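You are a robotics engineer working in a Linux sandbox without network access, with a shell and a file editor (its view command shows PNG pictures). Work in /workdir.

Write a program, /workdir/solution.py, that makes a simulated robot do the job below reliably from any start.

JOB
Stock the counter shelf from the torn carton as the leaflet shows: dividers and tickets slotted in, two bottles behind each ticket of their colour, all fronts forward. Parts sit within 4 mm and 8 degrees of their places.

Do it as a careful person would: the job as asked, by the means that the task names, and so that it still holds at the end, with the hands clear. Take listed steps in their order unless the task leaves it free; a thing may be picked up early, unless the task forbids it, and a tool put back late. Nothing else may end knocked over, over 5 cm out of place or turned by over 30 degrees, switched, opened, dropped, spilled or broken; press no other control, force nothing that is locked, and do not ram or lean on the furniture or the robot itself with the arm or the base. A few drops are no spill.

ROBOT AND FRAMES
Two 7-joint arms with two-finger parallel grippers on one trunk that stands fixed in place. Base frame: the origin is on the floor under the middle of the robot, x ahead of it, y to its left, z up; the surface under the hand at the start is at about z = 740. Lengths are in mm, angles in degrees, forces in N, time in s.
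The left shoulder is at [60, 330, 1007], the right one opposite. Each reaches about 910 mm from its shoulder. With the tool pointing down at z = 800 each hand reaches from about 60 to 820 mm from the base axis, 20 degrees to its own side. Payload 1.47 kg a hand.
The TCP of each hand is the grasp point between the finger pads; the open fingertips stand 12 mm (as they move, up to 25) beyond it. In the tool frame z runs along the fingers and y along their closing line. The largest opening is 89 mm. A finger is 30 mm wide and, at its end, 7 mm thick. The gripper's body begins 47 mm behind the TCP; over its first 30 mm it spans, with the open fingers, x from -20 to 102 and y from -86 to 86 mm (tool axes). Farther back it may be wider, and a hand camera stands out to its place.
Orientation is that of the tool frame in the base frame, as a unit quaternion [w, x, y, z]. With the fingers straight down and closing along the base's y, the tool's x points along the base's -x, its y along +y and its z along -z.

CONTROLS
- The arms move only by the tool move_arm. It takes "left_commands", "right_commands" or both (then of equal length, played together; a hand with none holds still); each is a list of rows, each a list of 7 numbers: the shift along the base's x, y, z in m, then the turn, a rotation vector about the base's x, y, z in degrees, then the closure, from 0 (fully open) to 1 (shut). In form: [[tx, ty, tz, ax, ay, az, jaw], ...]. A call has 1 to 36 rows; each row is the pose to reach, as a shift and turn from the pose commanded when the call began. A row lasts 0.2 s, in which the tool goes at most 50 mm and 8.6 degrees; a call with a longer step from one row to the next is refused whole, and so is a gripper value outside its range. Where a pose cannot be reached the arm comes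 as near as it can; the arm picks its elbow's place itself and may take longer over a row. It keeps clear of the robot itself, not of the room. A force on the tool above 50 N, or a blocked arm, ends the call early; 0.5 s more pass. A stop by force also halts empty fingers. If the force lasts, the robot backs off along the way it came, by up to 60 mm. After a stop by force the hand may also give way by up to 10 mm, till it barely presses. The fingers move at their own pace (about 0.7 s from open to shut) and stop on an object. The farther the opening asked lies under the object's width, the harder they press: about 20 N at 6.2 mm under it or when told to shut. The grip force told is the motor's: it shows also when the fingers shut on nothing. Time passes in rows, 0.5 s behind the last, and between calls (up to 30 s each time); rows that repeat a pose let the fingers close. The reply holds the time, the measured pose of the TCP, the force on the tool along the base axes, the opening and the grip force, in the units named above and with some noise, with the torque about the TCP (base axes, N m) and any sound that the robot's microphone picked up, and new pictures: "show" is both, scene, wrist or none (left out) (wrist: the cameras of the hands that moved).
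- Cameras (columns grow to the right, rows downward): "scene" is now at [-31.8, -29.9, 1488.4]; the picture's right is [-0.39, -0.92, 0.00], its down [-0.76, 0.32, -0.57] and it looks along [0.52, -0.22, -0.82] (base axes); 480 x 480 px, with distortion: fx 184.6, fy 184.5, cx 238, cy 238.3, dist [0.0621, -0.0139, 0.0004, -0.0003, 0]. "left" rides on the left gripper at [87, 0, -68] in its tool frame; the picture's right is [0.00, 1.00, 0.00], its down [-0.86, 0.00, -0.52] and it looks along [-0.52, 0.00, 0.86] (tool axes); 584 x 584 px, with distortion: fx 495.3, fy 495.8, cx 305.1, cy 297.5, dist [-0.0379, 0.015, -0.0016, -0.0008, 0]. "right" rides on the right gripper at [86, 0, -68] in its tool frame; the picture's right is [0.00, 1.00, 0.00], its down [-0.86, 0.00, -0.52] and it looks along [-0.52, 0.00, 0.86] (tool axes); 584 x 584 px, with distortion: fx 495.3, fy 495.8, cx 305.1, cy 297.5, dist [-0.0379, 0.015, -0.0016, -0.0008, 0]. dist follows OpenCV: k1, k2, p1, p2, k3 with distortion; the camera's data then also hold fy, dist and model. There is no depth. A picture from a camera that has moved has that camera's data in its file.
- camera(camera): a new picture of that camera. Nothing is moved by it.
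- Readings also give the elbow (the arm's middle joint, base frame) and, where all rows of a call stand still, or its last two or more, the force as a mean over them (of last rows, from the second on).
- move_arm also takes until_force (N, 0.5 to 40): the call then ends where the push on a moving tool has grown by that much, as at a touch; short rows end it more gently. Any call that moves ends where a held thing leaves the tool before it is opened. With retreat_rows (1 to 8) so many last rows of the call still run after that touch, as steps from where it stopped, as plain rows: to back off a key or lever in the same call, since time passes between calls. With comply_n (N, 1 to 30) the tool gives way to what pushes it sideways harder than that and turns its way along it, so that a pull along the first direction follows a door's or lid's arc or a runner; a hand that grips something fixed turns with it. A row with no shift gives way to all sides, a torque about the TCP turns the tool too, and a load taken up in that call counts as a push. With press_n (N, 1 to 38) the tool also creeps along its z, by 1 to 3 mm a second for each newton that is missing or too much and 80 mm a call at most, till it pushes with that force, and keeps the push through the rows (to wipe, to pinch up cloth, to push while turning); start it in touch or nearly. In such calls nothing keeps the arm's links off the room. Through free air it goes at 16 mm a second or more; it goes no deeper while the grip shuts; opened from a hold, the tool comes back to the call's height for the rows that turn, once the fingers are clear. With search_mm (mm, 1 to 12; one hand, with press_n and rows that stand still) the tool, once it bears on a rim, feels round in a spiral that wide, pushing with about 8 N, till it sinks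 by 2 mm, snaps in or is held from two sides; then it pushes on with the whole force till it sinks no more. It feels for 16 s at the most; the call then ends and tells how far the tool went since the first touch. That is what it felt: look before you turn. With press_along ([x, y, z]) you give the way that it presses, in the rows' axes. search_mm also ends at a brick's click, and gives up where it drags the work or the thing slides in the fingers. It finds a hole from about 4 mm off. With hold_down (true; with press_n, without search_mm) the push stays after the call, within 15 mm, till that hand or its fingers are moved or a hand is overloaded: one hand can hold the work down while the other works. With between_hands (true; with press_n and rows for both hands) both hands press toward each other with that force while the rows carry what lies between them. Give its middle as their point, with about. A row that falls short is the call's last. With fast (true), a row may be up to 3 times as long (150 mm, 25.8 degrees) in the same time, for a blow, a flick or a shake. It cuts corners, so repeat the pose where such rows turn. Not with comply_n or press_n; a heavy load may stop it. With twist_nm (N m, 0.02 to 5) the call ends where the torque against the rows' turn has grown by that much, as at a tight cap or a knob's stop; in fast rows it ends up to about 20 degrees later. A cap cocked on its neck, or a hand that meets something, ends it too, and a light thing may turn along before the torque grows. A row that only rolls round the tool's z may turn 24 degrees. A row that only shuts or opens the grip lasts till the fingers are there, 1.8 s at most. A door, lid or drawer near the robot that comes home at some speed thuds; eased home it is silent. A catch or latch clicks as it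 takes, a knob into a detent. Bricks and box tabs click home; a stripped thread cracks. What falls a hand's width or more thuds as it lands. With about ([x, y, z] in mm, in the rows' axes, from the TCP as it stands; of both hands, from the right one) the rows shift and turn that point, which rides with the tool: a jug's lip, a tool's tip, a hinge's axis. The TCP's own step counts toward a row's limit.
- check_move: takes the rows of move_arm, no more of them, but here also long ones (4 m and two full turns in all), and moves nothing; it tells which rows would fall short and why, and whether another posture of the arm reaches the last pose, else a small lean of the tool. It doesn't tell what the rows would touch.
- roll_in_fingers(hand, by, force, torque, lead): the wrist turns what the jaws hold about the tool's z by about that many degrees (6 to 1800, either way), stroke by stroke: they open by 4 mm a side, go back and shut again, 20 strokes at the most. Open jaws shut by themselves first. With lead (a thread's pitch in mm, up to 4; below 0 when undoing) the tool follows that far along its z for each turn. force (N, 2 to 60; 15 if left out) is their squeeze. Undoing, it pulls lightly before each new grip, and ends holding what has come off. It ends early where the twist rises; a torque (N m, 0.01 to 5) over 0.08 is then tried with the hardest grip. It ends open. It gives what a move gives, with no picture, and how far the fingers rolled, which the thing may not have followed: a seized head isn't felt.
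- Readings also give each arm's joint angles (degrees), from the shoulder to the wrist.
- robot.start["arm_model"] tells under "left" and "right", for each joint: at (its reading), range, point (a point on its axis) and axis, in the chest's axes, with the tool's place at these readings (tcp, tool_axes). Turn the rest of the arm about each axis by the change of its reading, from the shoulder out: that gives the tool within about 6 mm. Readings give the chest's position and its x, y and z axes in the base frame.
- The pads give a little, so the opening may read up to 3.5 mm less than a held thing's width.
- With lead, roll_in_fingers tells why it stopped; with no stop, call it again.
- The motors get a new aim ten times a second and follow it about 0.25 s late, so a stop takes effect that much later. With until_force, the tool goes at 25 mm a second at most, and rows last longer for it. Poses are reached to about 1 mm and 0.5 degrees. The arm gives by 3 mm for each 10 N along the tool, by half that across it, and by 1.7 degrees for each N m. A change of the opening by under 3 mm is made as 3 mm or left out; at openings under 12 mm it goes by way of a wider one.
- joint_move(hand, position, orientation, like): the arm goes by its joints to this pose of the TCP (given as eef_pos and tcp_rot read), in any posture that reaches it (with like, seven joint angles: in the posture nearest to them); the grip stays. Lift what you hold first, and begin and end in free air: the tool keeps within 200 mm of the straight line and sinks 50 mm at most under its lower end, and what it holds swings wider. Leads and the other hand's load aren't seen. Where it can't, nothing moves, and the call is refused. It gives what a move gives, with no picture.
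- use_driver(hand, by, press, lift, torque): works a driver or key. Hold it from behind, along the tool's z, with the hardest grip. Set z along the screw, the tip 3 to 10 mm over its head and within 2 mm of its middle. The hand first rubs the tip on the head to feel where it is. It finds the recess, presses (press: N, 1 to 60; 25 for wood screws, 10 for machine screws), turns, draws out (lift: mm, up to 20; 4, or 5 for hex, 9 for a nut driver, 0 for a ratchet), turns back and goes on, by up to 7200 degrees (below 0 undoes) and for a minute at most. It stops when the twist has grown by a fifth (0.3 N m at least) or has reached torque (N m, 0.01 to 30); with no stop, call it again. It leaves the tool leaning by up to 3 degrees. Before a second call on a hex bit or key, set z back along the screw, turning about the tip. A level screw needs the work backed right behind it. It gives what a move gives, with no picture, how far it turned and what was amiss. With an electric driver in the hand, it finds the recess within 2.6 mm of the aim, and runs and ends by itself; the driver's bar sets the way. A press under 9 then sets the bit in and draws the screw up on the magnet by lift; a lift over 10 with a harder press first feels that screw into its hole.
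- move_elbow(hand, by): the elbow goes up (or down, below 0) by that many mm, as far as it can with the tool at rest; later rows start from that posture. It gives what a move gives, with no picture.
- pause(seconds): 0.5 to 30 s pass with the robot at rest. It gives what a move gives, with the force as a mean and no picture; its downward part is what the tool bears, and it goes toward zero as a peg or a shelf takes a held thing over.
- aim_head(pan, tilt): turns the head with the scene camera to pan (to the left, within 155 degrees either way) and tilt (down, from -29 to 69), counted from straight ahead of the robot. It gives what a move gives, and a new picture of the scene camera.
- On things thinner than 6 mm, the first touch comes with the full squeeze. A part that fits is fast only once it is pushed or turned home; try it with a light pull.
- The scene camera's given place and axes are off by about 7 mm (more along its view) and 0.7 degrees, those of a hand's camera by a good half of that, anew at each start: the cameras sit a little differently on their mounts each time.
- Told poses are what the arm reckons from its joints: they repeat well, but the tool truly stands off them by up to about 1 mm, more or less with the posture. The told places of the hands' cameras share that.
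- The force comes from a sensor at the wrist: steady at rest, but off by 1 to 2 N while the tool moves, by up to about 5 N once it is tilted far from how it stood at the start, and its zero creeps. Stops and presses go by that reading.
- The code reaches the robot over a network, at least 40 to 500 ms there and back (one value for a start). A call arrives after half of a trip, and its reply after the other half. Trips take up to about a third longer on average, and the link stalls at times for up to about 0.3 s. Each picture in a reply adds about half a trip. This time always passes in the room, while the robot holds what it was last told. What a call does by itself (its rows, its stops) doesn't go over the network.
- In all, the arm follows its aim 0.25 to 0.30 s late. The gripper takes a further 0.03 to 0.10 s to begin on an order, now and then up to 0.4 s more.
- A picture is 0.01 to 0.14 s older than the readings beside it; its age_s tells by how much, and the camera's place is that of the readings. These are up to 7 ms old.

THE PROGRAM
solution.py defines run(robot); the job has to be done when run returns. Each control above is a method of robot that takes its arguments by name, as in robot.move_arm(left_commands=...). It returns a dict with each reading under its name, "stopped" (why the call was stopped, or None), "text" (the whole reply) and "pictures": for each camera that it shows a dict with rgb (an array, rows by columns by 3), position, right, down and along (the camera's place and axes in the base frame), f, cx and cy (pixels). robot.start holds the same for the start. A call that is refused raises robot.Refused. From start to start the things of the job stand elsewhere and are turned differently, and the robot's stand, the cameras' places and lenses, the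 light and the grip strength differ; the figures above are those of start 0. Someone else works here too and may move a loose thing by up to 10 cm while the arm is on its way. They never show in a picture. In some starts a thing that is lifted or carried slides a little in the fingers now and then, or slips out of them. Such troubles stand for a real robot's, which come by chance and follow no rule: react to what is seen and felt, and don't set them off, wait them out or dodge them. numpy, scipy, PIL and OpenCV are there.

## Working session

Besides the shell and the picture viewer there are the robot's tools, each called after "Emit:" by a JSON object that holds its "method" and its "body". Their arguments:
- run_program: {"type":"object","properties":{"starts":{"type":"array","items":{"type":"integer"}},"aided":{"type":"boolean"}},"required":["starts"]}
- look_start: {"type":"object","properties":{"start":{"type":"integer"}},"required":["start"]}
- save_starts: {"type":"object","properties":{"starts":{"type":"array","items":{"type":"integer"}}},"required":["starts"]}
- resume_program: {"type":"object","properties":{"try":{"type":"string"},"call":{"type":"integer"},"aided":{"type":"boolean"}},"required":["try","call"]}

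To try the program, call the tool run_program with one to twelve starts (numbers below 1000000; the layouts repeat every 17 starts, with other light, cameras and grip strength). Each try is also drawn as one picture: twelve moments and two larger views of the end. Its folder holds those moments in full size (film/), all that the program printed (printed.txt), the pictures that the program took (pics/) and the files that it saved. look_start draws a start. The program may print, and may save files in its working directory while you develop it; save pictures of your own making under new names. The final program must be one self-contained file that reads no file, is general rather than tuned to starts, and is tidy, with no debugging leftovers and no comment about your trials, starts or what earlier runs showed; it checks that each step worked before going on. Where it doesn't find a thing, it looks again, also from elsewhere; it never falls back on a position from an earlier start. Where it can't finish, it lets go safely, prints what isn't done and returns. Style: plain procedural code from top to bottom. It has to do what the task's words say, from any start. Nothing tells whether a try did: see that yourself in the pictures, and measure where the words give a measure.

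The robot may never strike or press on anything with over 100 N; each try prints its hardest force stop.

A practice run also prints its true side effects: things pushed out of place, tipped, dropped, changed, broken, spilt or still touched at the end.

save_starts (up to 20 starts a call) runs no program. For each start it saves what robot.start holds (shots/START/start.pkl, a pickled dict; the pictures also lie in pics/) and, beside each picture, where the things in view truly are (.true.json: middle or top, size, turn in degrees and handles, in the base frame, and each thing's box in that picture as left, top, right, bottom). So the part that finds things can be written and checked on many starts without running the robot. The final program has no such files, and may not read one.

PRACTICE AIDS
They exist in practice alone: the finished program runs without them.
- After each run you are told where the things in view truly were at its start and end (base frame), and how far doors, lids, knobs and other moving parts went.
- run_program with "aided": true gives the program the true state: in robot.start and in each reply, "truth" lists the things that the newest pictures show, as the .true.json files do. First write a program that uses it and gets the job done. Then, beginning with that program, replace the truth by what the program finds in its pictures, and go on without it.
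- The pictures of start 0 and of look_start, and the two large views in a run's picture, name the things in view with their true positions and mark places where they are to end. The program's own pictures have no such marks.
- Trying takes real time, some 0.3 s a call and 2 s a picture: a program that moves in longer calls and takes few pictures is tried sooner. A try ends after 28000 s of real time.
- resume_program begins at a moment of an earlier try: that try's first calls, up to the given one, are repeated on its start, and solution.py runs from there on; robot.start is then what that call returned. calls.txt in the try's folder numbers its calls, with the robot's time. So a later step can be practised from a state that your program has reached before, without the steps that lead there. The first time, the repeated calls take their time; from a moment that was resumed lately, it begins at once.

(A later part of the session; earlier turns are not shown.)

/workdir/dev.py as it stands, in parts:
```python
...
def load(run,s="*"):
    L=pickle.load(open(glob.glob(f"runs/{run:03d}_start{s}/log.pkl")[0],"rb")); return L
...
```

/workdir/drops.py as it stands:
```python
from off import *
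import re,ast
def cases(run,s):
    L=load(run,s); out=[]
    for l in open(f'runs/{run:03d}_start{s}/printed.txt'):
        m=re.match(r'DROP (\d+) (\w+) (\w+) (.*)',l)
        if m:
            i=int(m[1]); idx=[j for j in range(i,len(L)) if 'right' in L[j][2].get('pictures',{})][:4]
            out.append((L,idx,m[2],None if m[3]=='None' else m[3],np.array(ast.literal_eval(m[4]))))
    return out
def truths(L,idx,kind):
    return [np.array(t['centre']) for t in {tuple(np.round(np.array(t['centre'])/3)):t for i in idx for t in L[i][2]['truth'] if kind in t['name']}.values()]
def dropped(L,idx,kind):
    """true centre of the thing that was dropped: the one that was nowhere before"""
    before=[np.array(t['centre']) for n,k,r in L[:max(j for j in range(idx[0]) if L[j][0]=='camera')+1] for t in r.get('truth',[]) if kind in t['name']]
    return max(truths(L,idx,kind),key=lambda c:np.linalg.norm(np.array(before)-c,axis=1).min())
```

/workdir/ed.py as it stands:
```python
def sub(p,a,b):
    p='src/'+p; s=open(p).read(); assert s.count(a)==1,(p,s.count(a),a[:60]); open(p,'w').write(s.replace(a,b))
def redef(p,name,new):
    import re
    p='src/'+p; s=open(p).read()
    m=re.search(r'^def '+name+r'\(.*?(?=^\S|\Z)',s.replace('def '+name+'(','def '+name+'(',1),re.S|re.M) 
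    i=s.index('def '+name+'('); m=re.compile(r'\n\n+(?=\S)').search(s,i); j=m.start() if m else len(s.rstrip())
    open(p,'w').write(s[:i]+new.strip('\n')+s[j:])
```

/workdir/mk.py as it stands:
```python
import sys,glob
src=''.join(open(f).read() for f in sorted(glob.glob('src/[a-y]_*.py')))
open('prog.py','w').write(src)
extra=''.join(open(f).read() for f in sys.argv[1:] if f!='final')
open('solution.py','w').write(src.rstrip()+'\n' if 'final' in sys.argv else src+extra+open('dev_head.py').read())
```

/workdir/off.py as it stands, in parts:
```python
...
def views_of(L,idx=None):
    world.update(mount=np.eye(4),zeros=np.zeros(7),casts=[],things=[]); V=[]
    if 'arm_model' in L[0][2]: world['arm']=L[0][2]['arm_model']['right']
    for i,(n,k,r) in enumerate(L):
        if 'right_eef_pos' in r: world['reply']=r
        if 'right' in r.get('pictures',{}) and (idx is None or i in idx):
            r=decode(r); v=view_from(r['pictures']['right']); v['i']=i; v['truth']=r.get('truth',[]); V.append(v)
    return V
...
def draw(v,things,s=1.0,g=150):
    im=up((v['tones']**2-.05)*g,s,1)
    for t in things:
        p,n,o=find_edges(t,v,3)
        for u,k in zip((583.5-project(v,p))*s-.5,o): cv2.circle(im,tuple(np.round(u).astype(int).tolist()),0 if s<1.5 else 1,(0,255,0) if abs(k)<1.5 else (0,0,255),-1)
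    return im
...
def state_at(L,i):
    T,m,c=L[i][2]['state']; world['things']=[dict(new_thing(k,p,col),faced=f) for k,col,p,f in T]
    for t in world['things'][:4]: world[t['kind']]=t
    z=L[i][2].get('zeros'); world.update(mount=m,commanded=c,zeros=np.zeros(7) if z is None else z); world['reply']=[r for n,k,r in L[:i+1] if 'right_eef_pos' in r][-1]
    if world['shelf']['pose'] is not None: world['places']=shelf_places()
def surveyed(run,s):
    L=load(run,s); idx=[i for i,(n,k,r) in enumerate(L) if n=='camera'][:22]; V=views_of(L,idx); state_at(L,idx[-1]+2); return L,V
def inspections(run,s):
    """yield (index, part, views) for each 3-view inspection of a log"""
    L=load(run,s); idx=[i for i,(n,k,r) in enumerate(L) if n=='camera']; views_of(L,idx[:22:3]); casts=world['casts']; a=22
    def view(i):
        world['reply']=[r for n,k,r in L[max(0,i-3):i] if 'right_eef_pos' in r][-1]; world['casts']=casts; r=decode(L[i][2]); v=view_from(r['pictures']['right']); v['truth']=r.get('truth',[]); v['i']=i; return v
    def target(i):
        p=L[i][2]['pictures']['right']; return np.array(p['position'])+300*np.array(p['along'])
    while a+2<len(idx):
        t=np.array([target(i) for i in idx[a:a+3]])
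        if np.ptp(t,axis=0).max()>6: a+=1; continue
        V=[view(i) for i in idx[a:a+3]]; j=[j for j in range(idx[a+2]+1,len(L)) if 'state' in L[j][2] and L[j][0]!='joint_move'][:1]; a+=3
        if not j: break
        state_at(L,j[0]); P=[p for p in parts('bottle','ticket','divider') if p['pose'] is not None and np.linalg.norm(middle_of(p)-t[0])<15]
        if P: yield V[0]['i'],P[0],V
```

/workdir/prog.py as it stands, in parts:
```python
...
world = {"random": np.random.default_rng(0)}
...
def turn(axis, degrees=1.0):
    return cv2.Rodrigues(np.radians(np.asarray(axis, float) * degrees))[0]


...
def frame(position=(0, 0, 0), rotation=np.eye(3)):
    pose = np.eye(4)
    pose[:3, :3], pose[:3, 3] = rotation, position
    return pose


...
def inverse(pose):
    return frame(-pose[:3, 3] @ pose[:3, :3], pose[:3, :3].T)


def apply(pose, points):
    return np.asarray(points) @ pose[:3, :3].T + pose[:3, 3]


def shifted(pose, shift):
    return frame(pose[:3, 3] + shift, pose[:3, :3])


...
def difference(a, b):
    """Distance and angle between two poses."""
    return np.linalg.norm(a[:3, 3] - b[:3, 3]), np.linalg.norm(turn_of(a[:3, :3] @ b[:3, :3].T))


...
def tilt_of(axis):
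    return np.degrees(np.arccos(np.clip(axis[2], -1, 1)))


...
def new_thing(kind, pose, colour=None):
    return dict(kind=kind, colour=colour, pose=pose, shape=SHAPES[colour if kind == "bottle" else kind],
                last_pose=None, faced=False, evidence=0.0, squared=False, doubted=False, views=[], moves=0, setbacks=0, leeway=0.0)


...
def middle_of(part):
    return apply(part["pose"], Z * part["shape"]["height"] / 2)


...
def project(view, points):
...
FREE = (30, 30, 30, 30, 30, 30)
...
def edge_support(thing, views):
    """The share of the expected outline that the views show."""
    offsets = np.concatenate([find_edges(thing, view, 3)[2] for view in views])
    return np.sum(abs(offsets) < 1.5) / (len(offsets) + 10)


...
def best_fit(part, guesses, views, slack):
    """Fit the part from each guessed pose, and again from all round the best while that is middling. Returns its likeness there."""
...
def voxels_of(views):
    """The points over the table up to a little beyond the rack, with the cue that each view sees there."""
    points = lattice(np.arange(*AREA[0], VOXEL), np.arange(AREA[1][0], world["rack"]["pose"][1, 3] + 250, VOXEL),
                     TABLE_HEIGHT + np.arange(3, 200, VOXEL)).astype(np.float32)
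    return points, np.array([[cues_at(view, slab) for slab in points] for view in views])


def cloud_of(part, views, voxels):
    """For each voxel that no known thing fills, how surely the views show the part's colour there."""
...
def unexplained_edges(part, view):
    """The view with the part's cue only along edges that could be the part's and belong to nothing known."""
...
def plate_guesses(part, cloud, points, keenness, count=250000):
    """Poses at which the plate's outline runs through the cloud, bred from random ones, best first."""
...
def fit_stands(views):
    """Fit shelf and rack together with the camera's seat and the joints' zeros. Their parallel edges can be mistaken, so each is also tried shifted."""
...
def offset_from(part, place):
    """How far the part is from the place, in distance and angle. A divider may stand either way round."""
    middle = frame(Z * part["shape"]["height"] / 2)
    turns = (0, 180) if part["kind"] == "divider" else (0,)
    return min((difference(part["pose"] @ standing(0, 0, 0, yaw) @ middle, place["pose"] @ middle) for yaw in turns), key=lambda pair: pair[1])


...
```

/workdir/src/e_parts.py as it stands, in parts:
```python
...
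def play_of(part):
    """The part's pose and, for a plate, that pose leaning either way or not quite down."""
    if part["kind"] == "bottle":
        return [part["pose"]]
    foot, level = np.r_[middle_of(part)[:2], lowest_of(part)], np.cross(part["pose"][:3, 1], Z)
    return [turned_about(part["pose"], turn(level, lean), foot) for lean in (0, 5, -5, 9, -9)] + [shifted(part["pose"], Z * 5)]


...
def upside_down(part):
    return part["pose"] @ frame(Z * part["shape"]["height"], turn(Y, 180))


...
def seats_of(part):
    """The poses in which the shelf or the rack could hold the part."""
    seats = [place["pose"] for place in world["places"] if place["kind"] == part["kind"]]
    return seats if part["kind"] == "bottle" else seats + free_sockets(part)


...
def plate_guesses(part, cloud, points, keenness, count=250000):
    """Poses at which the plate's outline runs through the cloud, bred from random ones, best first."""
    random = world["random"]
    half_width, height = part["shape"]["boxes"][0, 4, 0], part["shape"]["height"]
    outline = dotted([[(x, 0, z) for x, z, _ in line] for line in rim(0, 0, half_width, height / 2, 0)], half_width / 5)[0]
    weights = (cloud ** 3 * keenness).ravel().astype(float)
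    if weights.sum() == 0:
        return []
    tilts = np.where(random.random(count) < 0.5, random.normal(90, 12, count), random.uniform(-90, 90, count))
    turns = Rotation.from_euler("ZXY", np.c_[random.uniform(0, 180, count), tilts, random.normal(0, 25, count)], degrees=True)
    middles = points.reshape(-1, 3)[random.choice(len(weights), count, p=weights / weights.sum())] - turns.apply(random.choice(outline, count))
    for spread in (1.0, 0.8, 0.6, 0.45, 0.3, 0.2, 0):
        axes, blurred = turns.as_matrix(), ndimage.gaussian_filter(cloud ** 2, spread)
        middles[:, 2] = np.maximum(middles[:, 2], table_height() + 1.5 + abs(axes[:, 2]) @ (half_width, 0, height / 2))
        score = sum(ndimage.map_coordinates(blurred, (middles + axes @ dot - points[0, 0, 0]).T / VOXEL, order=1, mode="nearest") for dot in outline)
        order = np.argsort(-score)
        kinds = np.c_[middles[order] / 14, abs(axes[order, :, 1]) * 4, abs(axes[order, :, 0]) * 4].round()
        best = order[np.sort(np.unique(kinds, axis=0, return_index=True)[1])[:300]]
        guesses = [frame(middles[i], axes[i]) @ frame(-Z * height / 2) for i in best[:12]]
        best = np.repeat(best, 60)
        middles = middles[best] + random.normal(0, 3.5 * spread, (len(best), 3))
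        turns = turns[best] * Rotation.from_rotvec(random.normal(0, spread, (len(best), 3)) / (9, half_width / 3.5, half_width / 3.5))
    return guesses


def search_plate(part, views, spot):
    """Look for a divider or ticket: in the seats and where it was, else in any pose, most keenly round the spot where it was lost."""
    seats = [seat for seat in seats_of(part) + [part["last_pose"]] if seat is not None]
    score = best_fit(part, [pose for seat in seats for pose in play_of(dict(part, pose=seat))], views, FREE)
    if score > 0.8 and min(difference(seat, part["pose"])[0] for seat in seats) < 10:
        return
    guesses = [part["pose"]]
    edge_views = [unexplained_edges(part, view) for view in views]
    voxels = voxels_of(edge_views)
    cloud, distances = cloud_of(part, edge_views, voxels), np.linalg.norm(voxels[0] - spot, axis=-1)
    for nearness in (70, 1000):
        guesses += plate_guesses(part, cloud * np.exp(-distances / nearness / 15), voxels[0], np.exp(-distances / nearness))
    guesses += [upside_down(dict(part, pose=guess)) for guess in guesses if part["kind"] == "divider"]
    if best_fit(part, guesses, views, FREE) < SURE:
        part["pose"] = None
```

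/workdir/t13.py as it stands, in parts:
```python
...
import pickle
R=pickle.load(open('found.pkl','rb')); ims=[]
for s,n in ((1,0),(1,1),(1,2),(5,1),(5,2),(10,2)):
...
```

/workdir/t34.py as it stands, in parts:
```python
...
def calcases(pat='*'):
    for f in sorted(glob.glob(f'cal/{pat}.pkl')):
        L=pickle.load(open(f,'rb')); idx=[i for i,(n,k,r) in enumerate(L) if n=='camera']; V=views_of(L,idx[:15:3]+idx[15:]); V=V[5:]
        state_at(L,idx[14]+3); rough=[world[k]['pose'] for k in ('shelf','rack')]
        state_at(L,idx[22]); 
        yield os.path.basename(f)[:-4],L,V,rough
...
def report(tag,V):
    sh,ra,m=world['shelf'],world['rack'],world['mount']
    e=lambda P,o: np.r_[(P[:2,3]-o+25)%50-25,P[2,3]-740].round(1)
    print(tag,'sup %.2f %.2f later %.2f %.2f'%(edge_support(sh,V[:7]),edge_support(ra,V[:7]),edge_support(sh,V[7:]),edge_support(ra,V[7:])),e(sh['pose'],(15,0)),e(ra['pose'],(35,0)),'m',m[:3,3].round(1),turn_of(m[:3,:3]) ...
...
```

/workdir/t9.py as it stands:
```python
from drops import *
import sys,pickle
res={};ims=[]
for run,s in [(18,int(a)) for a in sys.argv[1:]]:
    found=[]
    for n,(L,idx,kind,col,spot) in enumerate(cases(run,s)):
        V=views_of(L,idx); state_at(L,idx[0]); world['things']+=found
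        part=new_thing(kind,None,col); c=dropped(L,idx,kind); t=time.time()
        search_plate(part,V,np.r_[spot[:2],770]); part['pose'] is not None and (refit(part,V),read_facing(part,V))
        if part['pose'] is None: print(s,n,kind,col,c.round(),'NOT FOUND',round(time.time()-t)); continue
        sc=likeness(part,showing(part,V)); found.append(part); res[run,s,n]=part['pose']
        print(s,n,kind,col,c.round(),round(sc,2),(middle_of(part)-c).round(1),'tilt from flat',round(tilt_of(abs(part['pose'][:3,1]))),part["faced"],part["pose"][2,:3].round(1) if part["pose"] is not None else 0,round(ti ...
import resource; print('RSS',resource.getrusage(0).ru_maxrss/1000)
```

View /workdir/v/a.png

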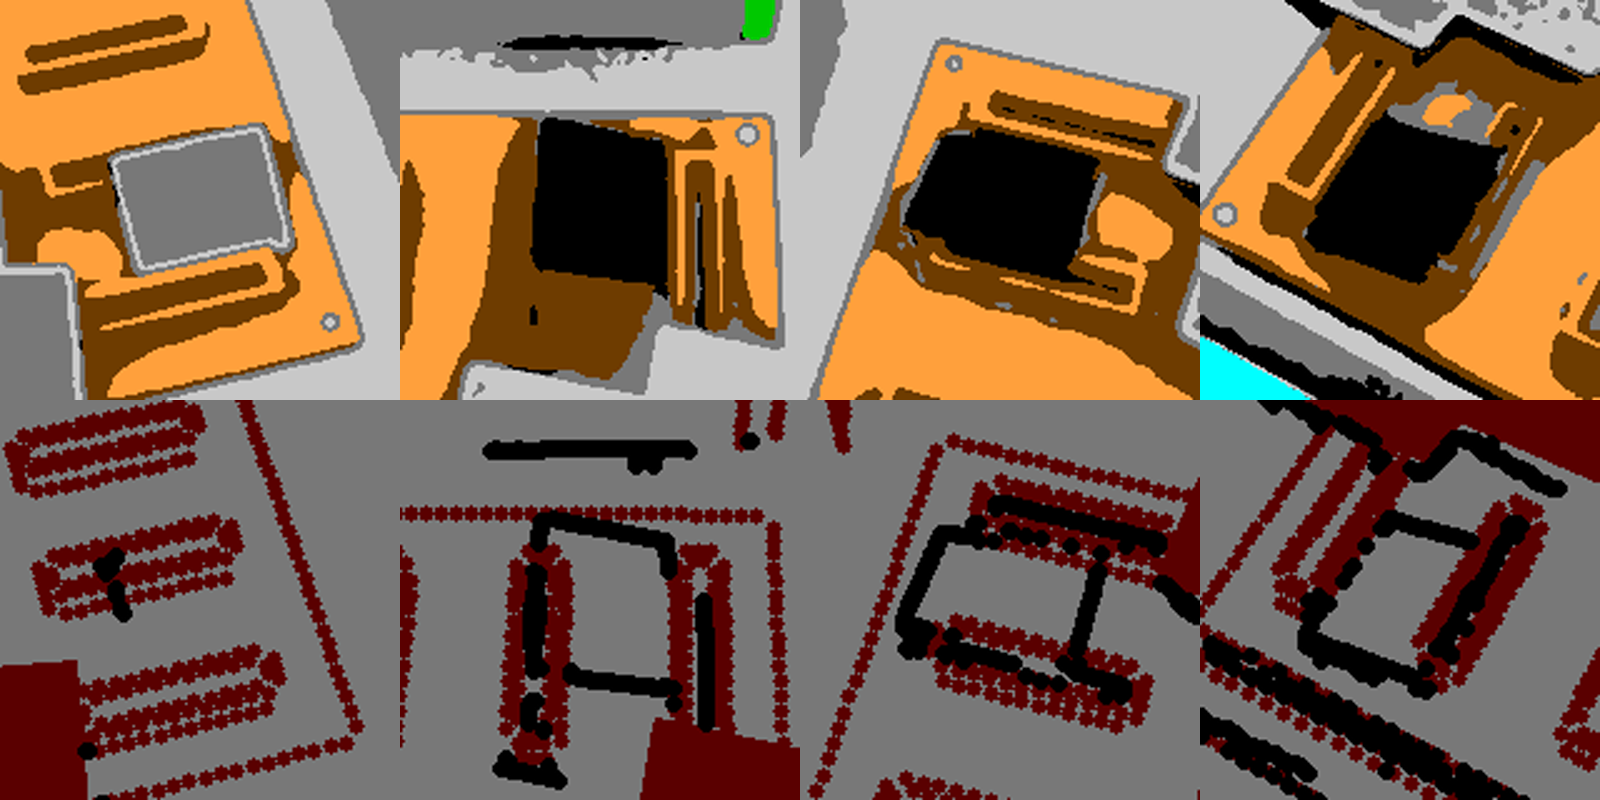

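```bash
cd /workdir && python3 - <<'EOF'
from ed import *
sub('e_parts.py','''    turns = Rotation.from_euler("ZXY", np.c_[random.uniform(0, 180, count), tilts, random.normal(0, 25, count)], degrees=True)
''','''    rolls = random.normal(0, 25, count) + 90 * (random.random(count) < 0.35)
    turns = Rotation.from_euler("ZXY", np.c_[random.uniform(0, 180, count), tilts, rolls], degrees=True)
''')
sub('e_parts.py','''    guesses += [upside_down(dict(part, pose=guess)) for guess in guesses if part["kind"] == "divider"]
''','''    middle = frame(Z * part["shape"]["height"] / 2)
    guesses += [guess @ middle @ frame(rotation=turn(Y, 180 if part["kind"] == "divider" else 90)) @ inverse(middle) for guess in guesses]
''')
EOF
python3 mk.py; (timeout 550 python3 t9.py 1 > /tmp/a.txt 2>&1 & timeout 550 python3 t9.py 5 10 > /tmp/b.txt 2>&1; wait; cat /tmp/a.txt /tmp/b.txt)
```

```text
1 0 divider None [458.   9. 748.] 0.93 [0.  1.4 0.4] tilt from flat 5 True [0.1 1.  0.1] 7
1 1 divider None [405. -61. 769.] 0.87 [ 0.6  1.4 -0.1] tilt from flat 90 True [0. 0. 1.] 7
1 2 divider None [ 294. -119.  769.] NOT FOUND 7
1 3 ticket pink [482.  26. 754.] NOT FOUND 7
1 4 ticket yellow [658. -22. 769.] 0.93 [-0.5  2.1  0.4] tilt from flat 81 False [-0.   0.1  1. ] 0
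1 5 ticket blue [ 401. -191.  766.] 0.95 [0.2 1.3 0.4] tilt from flat 90 True [ 1. -0. -0.] 7
1 6 ticket black [608. -21. 769.] 0.9 [-0.5  1.6  0.1] tilt from flat 82 False [0.  0.1 1. ] 1
RSS 336.188
5 0 divider None [520.  60. 762.] 0.95 [-0.4  1.4  0.9] tilt from flat 0 True [ 0. -1.  0.] 7
5 1 divider None [462.  46. 756.] 0.94 [-0.3  1.  -0.5] tilt from flat 11 True [-0.2  1.   0. ] 8
5 2 divider None [ 331. -211.  769.] 0.85 [-1.6  0.7  0. ] tilt from flat 90 True [-0.  0.  1.] 7
5 3 ticket pink [ 447. -172.  742.] 0.92 [-0.6  1.8  2. ] tilt from flat 4 True [ 0.  -1.   0.1] 7
5 4 ticket yellow [660. -33. 780.] 0.9 [-0.6  1.5  0. ] tilt from flat 90 True [-0.9 -0.   0.4] 7
5 5 ticket blue [ 339. -135.  742.] 0.97 [-1.   1.3 -0.1] tilt from flat 0 False [0. 1. 0.] 6
5 6 ticket black [540. -37. 757.] NOT FOUND 7
10 0 divider None [498. -37. 747.] 0.93 [0.4 0.9 0.7] tilt from flat 5 True [0.1 1.  0.1] 6
10 1 divider None [414. -18. 746.] 0.96 [-0.4  1.   0.8] tilt from flat 4 True [-0.1  1.   0. ] 7
10 2 divider None [567.  67. 762.] 0.96 [0.5 1.  0.5] tilt from flat 0 True [-0.  1. -0.] 6
10 3 ticket pink [ 539. -193.  787.] 0.93 [0.  0.9 0.6] tilt from flat 90 True [-0.3 -0.   1. ] 7
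10 4 ticket yellow [ 498. -239.  742.] 0.96 [-0.6  0.8  0.2] tilt from flat 0 True [ 0. -1. -0.] 7
10 5 ticket blue [558. -72. 769.] 0.91 [-0.5  0.9  0.3] tilt from flat 81 False [-0.   0.2  1. ] 1
10 6 ticket black [660. -71. 775.] 0.89 [ 0.4  0.4 -0. ] tilt from flat 88 False [-0.2  0.   1. ] 1
RSS 342.928
```

```bash
cd /workdir && cat > t40.py <<'EOF'
from drops import *
import pickle
F=pickle.load(open('found.pkl','rb')); ims=[]
for run,s,n in ((18,5,6),(18,1,2)):
    L,idx,kind,col,spot=cases(run,s)[n]; V=views_of(L,idx); state_at(L,idx[0])
    for k,(_,_,kk,cc,_) in enumerate(cases(run,s)[:n]):
        if (run,s,k) in F: world['things'].append(new_thing(kk,F[run,s,k],cc))
    part=new_thing(kind,F[run,s,n],col); c=dropped(L,idx,kind); m=frame(Z*part['shape']['height']/2)
    print([t for t in L[idx[0]][2]['truth'] if np.linalg.norm(t['centre']-c)<3])
    G=[shifted(part['pose']@m@frame(rotation=turn(Y,a)@turn(world['random'].normal(0,6,3)))@inverse(m),world['random'].normal(0,2,3)+c-middle_of(part)) for a in (0,90) for _ in range(30)]
    print(best_fit(part,G,V,FREE),middle_of(part),c,[round(edge_support(part,[v]),2) for v in V],part['pose'].round(2)); true=part['pose']
    E=[unexplained_edges(part,v) for v in V]; vox=voxels_of(E); cloud=cloud_of(part,E,vox); d=np.linalg.norm(vox[0]-np.r_[spot[:2],770],axis=-1)
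    for near in (70,1000):
        G=plate_guesses(part,cloud*np.exp(-d/near/15),vox[0],np.exp(-d/near))
        print([(int(np.linalg.norm(apply(g,m[:3,3])-c)),round(tilt_of(Z*abs(g[:3,1]@true[:3,1]))),round(tilt_of(Z*abs(g[:3,0]@true[:3,0])))) for g in G])
    for v in V:
        im=cv2.copyMakeBorder(draw(v,[part],2.5),*[400]*4,0); u=np.round((583-project(v,c))*2.5+400).astype(int).clip(200,2000); ims.append(im[u[1]-200:u[1]+200,u[0]-200:u[0]+200])
cv2.imwrite('v/a.png',np.vstack([np.hstack(ims[k:k+4]) for k in range(0,8,4)]))
EOF
python3 t40.py
```

```text
[{'name': 'shelf ticket', 'centre': [540.0, -37.0, 757.0], 'size': [52.0, 4.0, 43.0], 'yaw': -90.0, 'tilt': 111, 'foot_top_z': [748.0, 767.0]}]
0.6241830065359477 [539.06519206 -36.20017016 761.61032425] [540. -37. 757.] [np.float64(0.73), np.float64(0.45), np.float64(0.64), np.float64(0.45)] [[ 0.0000e+00 -1.5000e-01  9.9000e-01  5.1820e+02]
 [ 1.0000e+00 -2.0000e-02 -1.0000e-02 -3.6070e+01]
 [ 2.0000e-02  9.9000e-01  1.5000e-01  7.5844e+02]
 [ 0.0000e+00  0.0000e+00  0.0000e+00  1.0000e+00]]
[(4, 7, 3), (5, 9, 9), (5, 7, 7), (6, 6, 7), (6, 4, 4), (5, 6, 1), (5, 6, 8), (5, 11, 11), (5, 8, 7), (6, 11, 11), (6, 6, 7), (6, 5, 5)]
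[(4, 6, 5), (5, 7, 7), (5, 8, 8), (6, 6, 6), (4, 6, 8), (5, 7, 6), (6, 6, 6), (6, 15, 14), (6, 6, 5), (6, 8, 7), (6, 7, 7), (6, 7, 7)]
[{'name': 'shelf divider', 'centre': [294.0, -119.0, 769.0], 'size': [4.0, 133.0, 58.0], 'yaw': -87.0, 'tilt': 180, 'foot_top_z': [740.0, 798.0]}]
0.8520325203252033 [ 292.10840327 -117.73998258  768.70636929] [ 294. -119.  769.] [np.float64(0.88), np.float64(0.8), np.float64(0.91), np.float64(0.59)] [[ 1.0000e+00 -6.0000e-02  0.0000e+00  2.9210e+02]
 [ 6.0000e-02  1.0000e+00  0.0000e+00 -1.1786e+02]
 [-0.0000e+00 -0.0000e+00  1.0000e+00  7.3971e+02]
 [ 0.0000e+00  0.0000e+00  0.0000e+00  1.0000e+00]]
[(3, 2, 1), (8, 2, 2), (11, 3, 8), (9, 3, 7), (274, 7, 4), (8, 3, 1), (273, 7, 4), (3, 3, 2), (8, 4, 4), (15, 3, 7), (3, 8, 1), (21, 2, 1)]
[(2, 2, 1), (8, 3, 2), (102, 31, 3), (101, 31, 3), (8, 5, 4), (8, 2, 2), (11, 4, 8), (102, 29, 3), (11, 3, 8), (7, 5, 4), (7, 4, 4), (101, 28, 3)]
```

View /workdir/v/a.png

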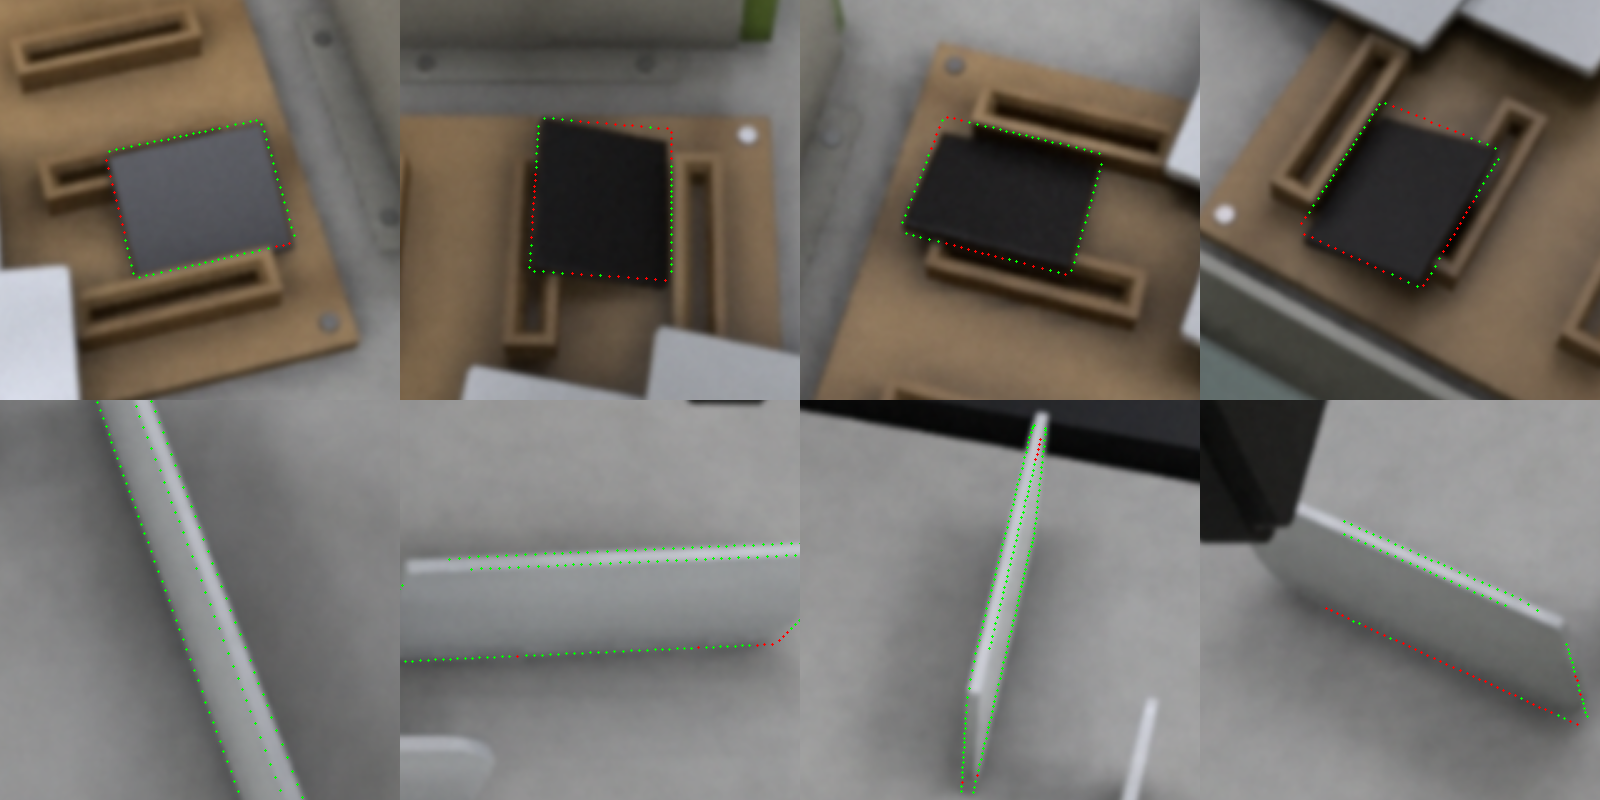

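```bash
cd /workdir && python3 - <<'EOF'
from ed import *
redef('e_parts.py','search_plate','''def search_plate(part, views, spot):
    """Look for a divider or ticket: in the seats and where it was, else in any pose, most keenly round the spot where it was lost."""
    seats = [seat for seat in seats_of(part) + [part["last_pose"]] if seat is not None]
    seated = [pose for seat in seats for pose in play_of(dict(part, pose=seat))]
    if best_fit(part, seated, views, FREE) > 0.8 and min(difference(seat, part["pose"])[0] for seat in seats) < 10:
        return
    edge_views = [unexplained_edges(part, view) for view in views]
    voxels = voxels_of(edge_views)
    cloud, distances = cloud_of(part, edge_views, voxels), np.linalg.norm(voxels[0] - spot, axis=-1)
    guesses = [guess for nearness in (70, 1000) for guess in plate_guesses(part, cloud * np.exp(-distances / nearness / 15), voxels[0], np.exp(-distances / nearness))]
    guesses += [upside_down(dict(part, pose=guess)) for guess in guesses if part["kind"] == "divider"]
    if best_fit(part, guesses + seated, views, FREE) < 0.6:
        part["pose"] = None
''')
import re
s=open('off.py').read()
s=s.replace("def surveyed(run,s):\n    L=load(run,s); idx=[i for i,(n,k,r) in enumerate(L) if n=='camera'][:22]","def ncal(L): return sum(n=='camera' for n,k,r in itertools.takewhile(lambda e: 'state' not in e[2] or all(t[2] is None for t in e[2]['state'][0] if t[0]=='bottle'),L))\ndef surveyed(run,s):\n    L=load(run,s); idx=[i for i,(n,k,r) in enumerate(L) if n=='camera'][:ncal(L)]")
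s=s.replace("views_of(L,idx[:22:3]); casts=world['casts']; a=22","views_of(L,idx[:22:3]); casts=world['casts']; a=ncal(L)")
open('off.py','w').write(s)
EOF
python3 mk.py; (timeout 550 python3 t9.py 1 > /tmp/a.txt 2>&1 & timeout 550 python3 t9.py 5 > /tmp/b.txt 2>&1; wait; cat /tmp/a.txt /tmp/b.txt); python3 - <<'EOF'
import os; os.chdir('/workdir')
import sys; sys.path.insert(0,'.'); sys.argv=['x']
from t34 import *
for name,L,V,rough in calcases('024_start11[02]'):
    F=[world['shelf'],world['rack']]
    for f,p in zip(F,rough): f['pose']=p
    world.update(mount=np.eye(4),zeros=np.zeros(7)); t=time.time()
    fit_stands(V[:7]); report(name+' %.0fs'%(time.time()-t),V); print(world['zeros'].round(2))
EOF
```

```text
1 0 divider None [458.   9. 748.] 0.93 [0.  1.4 0.4] tilt from flat 5 True [0.1 1.  0.1] 7
1 1 divider None [405. -61. 769.] 0.87 [ 0.6  1.4 -0.1] tilt from flat 90 True [0. 0. 1.] 7
1 2 divider None [ 294. -119.  769.] 0.84 [-1.4  1.3 -0.4] tilt from flat 90 True [-0. -0.  1.] 7
1 3 ticket pink [482.  26. 754.] NOT FOUND 7
1 4 ticket yellow [658. -22. 769.] 0.93 [-0.5  2.1  0.4] tilt from flat 81 False [-0.   0.1  1. ] 0
1 5 ticket blue [ 401. -191.  766.] 0.95 [0.2 1.3 0.4] tilt from flat 90 True [ 1. -0. -0.] 6
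1 6 ticket black [608. -21. 769.] 0.9 [-0.5  1.6  0.1] tilt from flat 82 False [0.  0.1 1. ] 1
RSS 336.232
5 0 divider None [520.  60. 762.] 0.95 [-0.4  1.4  0.9] tilt from flat 0 True [ 0. -1.  0.] 7
5 1 divider None [462.  46. 756.] 0.94 [-0.3  1.  -0.5] tilt from flat 11 True [-0.2  1.   0. ] 7
5 2 divider None [ 331. -211.  769.] 0.85 [-1.6  0.7  0. ] tilt from flat 90 True [-0.  0.  1.] 7
5 3 ticket pink [ 447. -172.  742.] 0.92 [-0.6  1.8  2. ] tilt from flat 4 True [ 0.  -1.   0.1] 7
5 4 ticket yellow [660. -33. 780.] 0.9 [-0.6  1.5  0. ] tilt from flat 90 True [-0.9 -0.   0.4] 7
5 5 ticket blue [ 339. -135.  742.] 0.97 [-1.   1.3 -0.1] tilt from flat 0 False [0. 1. 0.] 6
5 6 ticket black [540. -37. 757.] 0.62 [-0.9  0.8  4.6] tilt from flat 8 False [0.  1.  0.1] 8
RSS 335.016
024_start110 4s sup 0.90 0.86 later 0.69 0.80 [-0.1  4.4 -0.3] [-2.7  4.6 -0.3] m [-1.8  3.5 -3.9] [-0.02  0.6  -0.25]
[-0.    0.01  0.53  0.06 -0.12 -0.05 -0.  ]
024_start112 4s sup 0.88 0.88 later 0.79 0.85 [-1.1 -0.2 -1.1] [-0.9 -0.1 -0.9] m [-5.2  3.7  0.2] [-0.25  0.04  0.18]
[ 0.   -0.14 -0.01  0.06  0.06  0.01  0.  ]
```

Emit:
{"method": "run_program", "body": {"starts": [110,112,117,118,119,121]}}

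```text
start 110: the program ran to its end; ended at 1953 s after 580 calls; force stops 0; side effects: none; picture: runs/025_start110/film.png
truly, at the start (base frame, mm): shelf divider middle [635.0, 150.0, 777.0], turned -90.0 degrees; shelf divider middle [635.0, 108.0, 777.0], turned -90.0 degrees; shelf divider middle [635.0, 66.0, 777.0], turned -90.0 degrees; shelf ticket middle [610.0, -22.0, 769.0], turned -90.0 degrees; travel shampoo middle [505.0, -276.0, 807.0], turned 32.0 degrees; travel shampoo middle [733.0, -649.0, 812.0], turned -150.0 degrees; shelf ticket middle [710.0, -22.0, 769.0], turned -90.0 degrees; travel shampoo middle [676.0, -499.0, 812.0], turned -23.0 degrees; travel shampoo middle [836.0, -529.0, 807.0], turned -145.0 degrees; shelf ticket middle [560.0, -22.0, 769.0], turned -90.0 degrees; travel shampoo middle [492.0, -394.0, 807.0], turned -92.0 degrees; travel shampoo middle [568.0, -650.0, 812.0], turned -77.0 degrees; shelf ticket middle [660.0, -22.0, 769.0], turned -90.0 degrees; travel shampoo middle [610.0, -778.0, 807.0], turned -128.0 degrees; travel shampoo middle [568.0, -533.0, 812.0], turned -160.0 degrees
truly, at the end (base frame, mm): shelf divider middle [616.0, -319.0, 799.0], turned -90.0 degrees; shelf divider middle [615.0, -250.0, 799.0], turned -90.0 degrees; shelf divider middle [614.0, -180.0, 799.0], turned -90.0 degrees; shelf ticket middle [539.0, -145.0, 781.0], turned -90.0 degrees; travel shampoo middle [637.0, -145.0, 837.0], turned -90.0 degrees; travel shampoo middle [594.0, -145.0, 837.0], turned -87.0 degrees; shelf ticket middle [540.0, -215.0, 781.0], turned -90.0 degrees; travel shampoo middle [638.0, -216.0, 837.0], turned -91.0 degrees; travel shampoo middle [593.0, -215.0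, 837.0], turned -91.0 degrees; shelf ticket middle [539.0, -285.0, 781.0], turned -89.0 degrees; travel shampoo middle [594.0, -284.0, 837.0], turned -90.0 degrees; travel shampoo middle [639.0, -285.0, 837.0], turned -90.0 degrees; shelf ticket middle [539.0, -355.0, 781.0], turned -90.0 degrees; travel shampoo middle [592.0, -354.0, 837.0], turned -90.0 degrees; travel shampoo middle [638.0, -356.0, 837.0], turned -91.0 degrees

start 112: the program ran to its end; ended at 1470 s after 495 calls; force stops 0; side effects: none; picture: runs/025_start112/film.png
truly, at the start (base frame, mm): shelf divider middle [635.0, 100.0, 777.0], turned -90.0 degrees; shelf divider middle [635.0, 58.0, 777.0], turned -90.0 degrees; shelf divider middle [635.0, 16.0, 777.0], turned -90.0 degrees; shelf ticket middle [610.0, -72.0, 769.0], turned -90.0 degrees; travel shampoo middle [751.0, -333.0, 807.0], turned -89.0 degrees; travel shampoo middle [511.0, -481.0, 807.0], turned -42.0 degrees; shelf ticket middle [710.0, -72.0, 769.0], turned -90.0 degrees; travel shampoo middle [694.0, -628.0, 812.0], turned -131.0 degrees; travel shampoo middle [548.0, -817.0, 807.0], turned 11.0 degrees; shelf ticket middle [560.0, -72.0, 769.0], turned -90.0 degrees; travel shampoo middle [792.0, -554.0, 807.0], turned -80.0 degrees; travel shampoo middle [433.0, -623.0, 807.0], turned 76.0 degrees; shelf ticket middle [660.0, -72.0, 769.0], turned -90.0 degrees; travel shampoo middle [619.0, -554.0, 812.0], turned -21.0 degrees; travel shampoo middle [890.0, -599.0, 807.0], turned -29.0 degrees
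truly, at the end (base frame, mm): shelf divider middle [614.0, -370.0, 799.0], turned -90.0 degrees; shelf divider middle [615.0, -300.0, 799.0], turned -90.0 degrees; shelf divider middle [615.0, -230.0, 799.0], turned -90.0 degrees; shelf ticket middle [539.0, -195.0, 781.0], turned -89.0 degrees; travel shampoo middle [638.0, -194.0, 837.0], turned -90.0 degrees; travel shampoo middle [593.0, -195.0, 837.0], turned -91.0 degrees; shelf ticket middle [539.0, -265.0, 781.0], turned -90.0 degrees; travel shampoo middle [638.0, -265.0, 837.0], turned -90.0 degrees; travel shampoo middle [593.0, -265.0, 837.0], turned -90.0 degrees; shelf ticket middle [540.0, -335.0, 782.0], turned -90.0 degrees; travel shampoo middle [594.0, -335.0, 837.0], turned -90.0 degrees; travel shampoo middle [638.0, -336.0, 837.0], turned -89.0 degrees; shelf ticket middle [539.0, -405.0, 781.0], turned -90.0 degrees; travel shampoo middle [638.0, -406.0, 837.0], turned -90.0 degrees; travel shampoo middle [592.0, -404.0, 837.0], turned -89.0 degrees; torn carton middle [651.0, -624.0, 782.0], turned -90.0 degrees

start 117: the program ran to its end; ended at 1673 s after 614 calls; force stops 0; side effects: none; picture: runs/025_start117/film.png
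truly, at the start (base frame, mm): shelf divider middle [585.0, 150.0, 777.0], turned -90.0 degrees; shelf divider middle [585.0, 108.0, 777.0], turned -90.0 degrees; shelf divider middle [585.0, 66.0, 777.0], turned -90.0 degrees; shelf ticket middle [560.0, -22.0, 769.0], turned -90.0 degrees; travel shampoo middle [290.0, -434.0, 807.0], turned -89.0 degrees; travel shampoo middle [770.0, -612.0, 807.0], turned 88.0 degrees; shelf ticket middle [660.0, -22.0, 769.0], turned -90.0 degrees; travel shampoo middle [523.0, -577.0, 812.0], turned 142.0 degrees; travel shampoo middle [621.0, -669.0, 812.0], turned -175.0 degrees; shelf ticket middle [510.0, -22.0, 769.0], turned -90.0 degrees; travel shampoo middle [421.0, -716.0, 807.0], turned 150.0 degrees; travel shampoo middle [412.0, -473.0, 807.0], turned -166.0 degrees; shelf ticket middle [610.0, -22.0, 769.0], turned -90.0 degrees; travel shampoo middle [702.0, -364.0, 807.0], turned -117.0 degrees; travel shampoo middle [671.0, -495.0, 812.0], turned -82.0 degrees
truly, at the end (base frame, mm): shelf divider middle [566.0, -320.0, 799.0], turned -90.0 degrees; shelf divider middle [565.0, -250.0, 799.0], turned -90.0 degrees; shelf divider middle [565.0, -180.0, 799.0], turned -90.0 degrees; shelf ticket middle [488.0, -145.0, 782.0], turned -90.0 degrees; travel shampoo middle [588.0, -145.0, 837.0], turned -90.0 degrees; travel shampoo middle [542.0, -145.0, 837.0], turned -89.0 degrees; shelf ticket middle [489.0, -214.0, 781.0], turned -90.0 degrees; travel shampoo middle [589.0, -213.0, 837.0], turned -91.0 degrees; travel shampoo middle [542.0, -215.0, 837.0], turned -88.0 degrees; shelf ticket middle [489.0, -285.0, 781.0], turned -90.0 degrees; travel shampoo middle [542.0, -285.0, 837.0], turned -90.0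 degrees; travel shampoo middle [588.0, -284.0, 837.0], turned -90.0 degrees; shelf ticket middle [489.0, -354.0, 781.0], turned -90.0 degrees; travel shampoo middle [588.0, -355.0, 837.0], turned -90.0 degrees; travel shampoo middle [544.0, -355.0, 837.0], turned -91.0 degrees

start 118: the program ran to its end; ended at 1457 s after 503 calls; force stops 0; side effects: none; picture: runs/025_start118/film.png
truly, at the start (base frame, mm): shelf divider middle [585.0, 100.0, 777.0], turned -90.0 degrees; shelf divider middle [585.0, 58.0, 777.0], turned -90.0 degrees; shelf divider middle [585.0, 16.0, 777.0], turned -90.0 degrees; shelf ticket middle [560.0, -72.0, 769.0], turned -90.0 degrees; travel shampoo middle [704.0, -366.0, 807.0], turned -131.0 degrees; shelf ticket middle [660.0, -72.0, 769.0], turned -90.0 degrees; travel shampoo middle [508.0, -828.0, 807.0], turned 178.0 degrees; travel shampoo middle [699.0, -444.0, 807.0], turned 12.0 degrees; shelf ticket middle [510.0, -72.0, 769.0], turned -90.0 degrees; travel shampoo middle [584.0, -599.0, 812.0], turned -102.0 degrees; travel shampoo middle [685.0, -664.0, 812.0], turned -100.0 degrees; shelf ticket middle [610.0, -72.0, 769.0], turned -90.0 degrees; travel shampoo middle [432.0, -330.0, 807.0], turned -67.0 degrees; travel shampoo middle [418.0, -817.0, 807.0], turned -92.0 degrees
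truly, at the end (base frame, mm): shelf divider middle [565.0, -370.0, 799.0], turned -90.0 degrees; shelf divider middle [565.0, -300.0, 799.0], turned -90.0 degrees; shelf divider middle [565.0, -230.0, 799.0], turned -90.0 degrees; shelf ticket middle [489.0, -194.0, 781.0], turned -90.0 degrees; travel shampoo middle [587.0, -194.0, 837.0], turned -91.0 degrees; travel shampoo middle [543.0, -195.0, 837.0], turned -88.0 degrees; shelf ticket middle [489.0, -265.0, 781.0], turned -90.0 degrees; travel shampoo middle [543.0, -265.0, 837.0], turned -88.0 degrees; travel shampoo middle [588.0, -267.0, 837.0], turned -90.0 degrees; shelf ticket middle [489.0, -334.0, 781.0], turned -90.0 degrees; travel shampoo middle [589.0, -334.0, 837.0], turned -91.0 degrees; travel shampoo middle [543.0, -335.0, 837.0], turned -90.0 degrees; shelf ticket middle [490.0, -405.0, 781.0], turned -90.0 degrees; travel shampoo middle [589.0, -406.0, 837.0], turned -89.0 degrees; travel shampoo middle [543.0, -406.0, 837.0], turned -90.0 degrees

start 119: the program ran to its end; ended at 1521 s after 522 calls; force stops 0; side effects: none; picture: runs/025_start119/film.png
truly, at the start (base frame, mm): shelf divider middle [635.0, 100.0, 777.0], turned -90.0 degrees; shelf divider middle [635.0, 58.0, 777.0], turned -90.0 degrees; shelf divider middle [635.0, 16.0, 777.0], turned -90.0 degrees; shelf ticket middle [610.0, -72.0, 769.0], turned -90.0 degrees; travel shampoo middle [506.0, -285.0, 807.0], turned 62.0 degrees; travel shampoo middle [727.0, -694.0, 812.0], turned 70.0 degrees; shelf ticket middle [710.0, -72.0, 769.0], turned -90.0 degrees; travel shampoo middle [865.0, -655.0, 807.0], turned -164.0 degrees; travel shampoo middle [474.0, -391.0, 807.0],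 turned -68.0 degrees; shelf ticket middle [560.0, -72.0, 769.0], turned -90.0 degrees; travel shampoo middle [425.0, -643.0, 807.0], turned -69.0 degrees; travel shampoo middle [731.0, -535.0, 812.0], turned -154.0 degrees; shelf ticket middle [660.0, -72.0, 769.0], turned -90.0 degrees; travel shampoo middle [749.0, -258.0, 807.0], turned -73.0 degrees; travel shampoo middle [451.0, -485.0, 807.0], turned -135.0 degrees
truly, at the end (base frame, mm): shelf divider middle [614.0, -370.0, 799.0], turned -90.0 degrees; shelf divider middle [615.0, -300.0, 799.0], turned -90.0 degrees; shelf divider middle [615.0, -230.0, 799.0], turned -90.0 degrees; shelf ticket middle [539.0, -195.0, 781.0], turned -90.0 degrees; travel shampoo middle [639.0, -195.0, 837.0], turned -89.0 degrees; travel shampoo middle [593.0, -195.0, 837.0], turned -89.0 degrees; shelf ticket middle [540.0, -265.0, 781.0], turned -90.0 degrees; travel shampoo middle [593.0, -265.0, 837.0], turned -89.0 degrees; travel shampoo middle [639.0, -264.0, 837.0], turned -90.0 degrees; shelf ticket middle [539.0, -335.0, 781.0], turned -90.0 degrees; travel shampoo middle [593.0, -334.0, 837.0], turned -90.0 degrees; travel shampoo middle [637.0, -335.0, 837.0], turned -90.0 degrees; shelf ticket middle [539.0, -404.0, 781.0], turned -90.0 degrees; travel shampoo middle [639.0, -404.0, 837.0], turned -91.0 degrees; travel shampoo middle [592.0, -404.0, 837.0], turned -89.0 degrees; torn carton middle [651.0, -624.0, 782.0], turned -90.0 degrees

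start 121: the program ran to its end; ended at 1599 s after 512 calls; force stops 0; side effects: none; picture: runs/025_start121/film.png
truly, at the start (base frame, mm): shelf divider middle [635.0, 100.0, 777.0], turned -90.0 degrees; shelf divider middle [635.0, 58.0, 777.0], turned -90.0 degrees; shelf divider middle [635.0, 16.0, 777.0], turned -90.0 degrees; shelf ticket middle [610.0, -72.0, 769.0], turned -90.0 degrees; travel shampoo middle [791.0, -373.0, 807.0], turned 86.0 degrees; travel shampoo middle [581.0, -646.0, 812.0], turned 8.0 degrees; shelf ticket middle [710.0, -72.0, 769.0], turned -90.0 degrees; travel shampoo middle [715.0, -584.0, 812.0], turned 56.0 degrees; travel shampoo middle [459.0, -543.0, 807.0], turned -95.0 degrees; shelf ticket middle [560.0, -72.0, 769.0], turned -90.0 degrees; travel shampoo middle [441.0, -684.0, 807.0], turned -109.0 degrees; travel shampoo middle [575.0, -801.0, 807.0], turned -151.0 degrees; shelf ticket middle [660.0, -72.0, 769.0], turned -90.0 degrees; travel shampoo middle [581.0, -539.0, 812.0], turned 36.0 degrees; travel shampoo middle [807.0, -600.0, 807.0], turned -94.0 degrees; torn carton middle [651.0, -624.0, 782.0], turned -90.0 degrees
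truly, at the end (base frame, mm): shelf divider middle [615.0, -370.0, 799.0], turned -90.0 degrees; shelf divider middle [616.0, -299.0, 799.0], turned -90.0 degrees; shelf divider middle [614.0, -230.0, 799.0], turned -90.0 degrees; shelf ticket middle [539.0, -194.0, 781.0], turned -90.0 degrees; travel shampoo middle [638.0, -194.0, 837.0], turned -90.0 degrees; travel shampoo middle [593.0, -194.0, 837.0], turned -89.0 degrees; shelf ticket middle [540.0, -265.0, 781.0], turned -90.0 degrees; travel shampoo middle [637.0, -263.0, 837.0], turned -92.0 degrees; travel shampoo middle [593.0, -265.0, 837.0], turned -92.0 degrees; shelf ticket middle [539.0, -335.0, 781.0], turned -90.0 degrees; travel shampoo middle [637.0, -335.0, 837.0], turned -90.0 degrees; travel shampoo middle [592.0, -334.0, 837.0], turned -90.0 degrees; shelf ticket middle [539.0, -404.0, 781.0], turned -90.0 degrees; travel shampoo middle [638.0, -404.0, 837.0], turned -91.0 degrees; travel shampoo middle [592.0, -403.0, 837.0], turned -91.0 degrees; torn carton middle [651.0, -624.0, 782.0], turned -90.0 degrees
```

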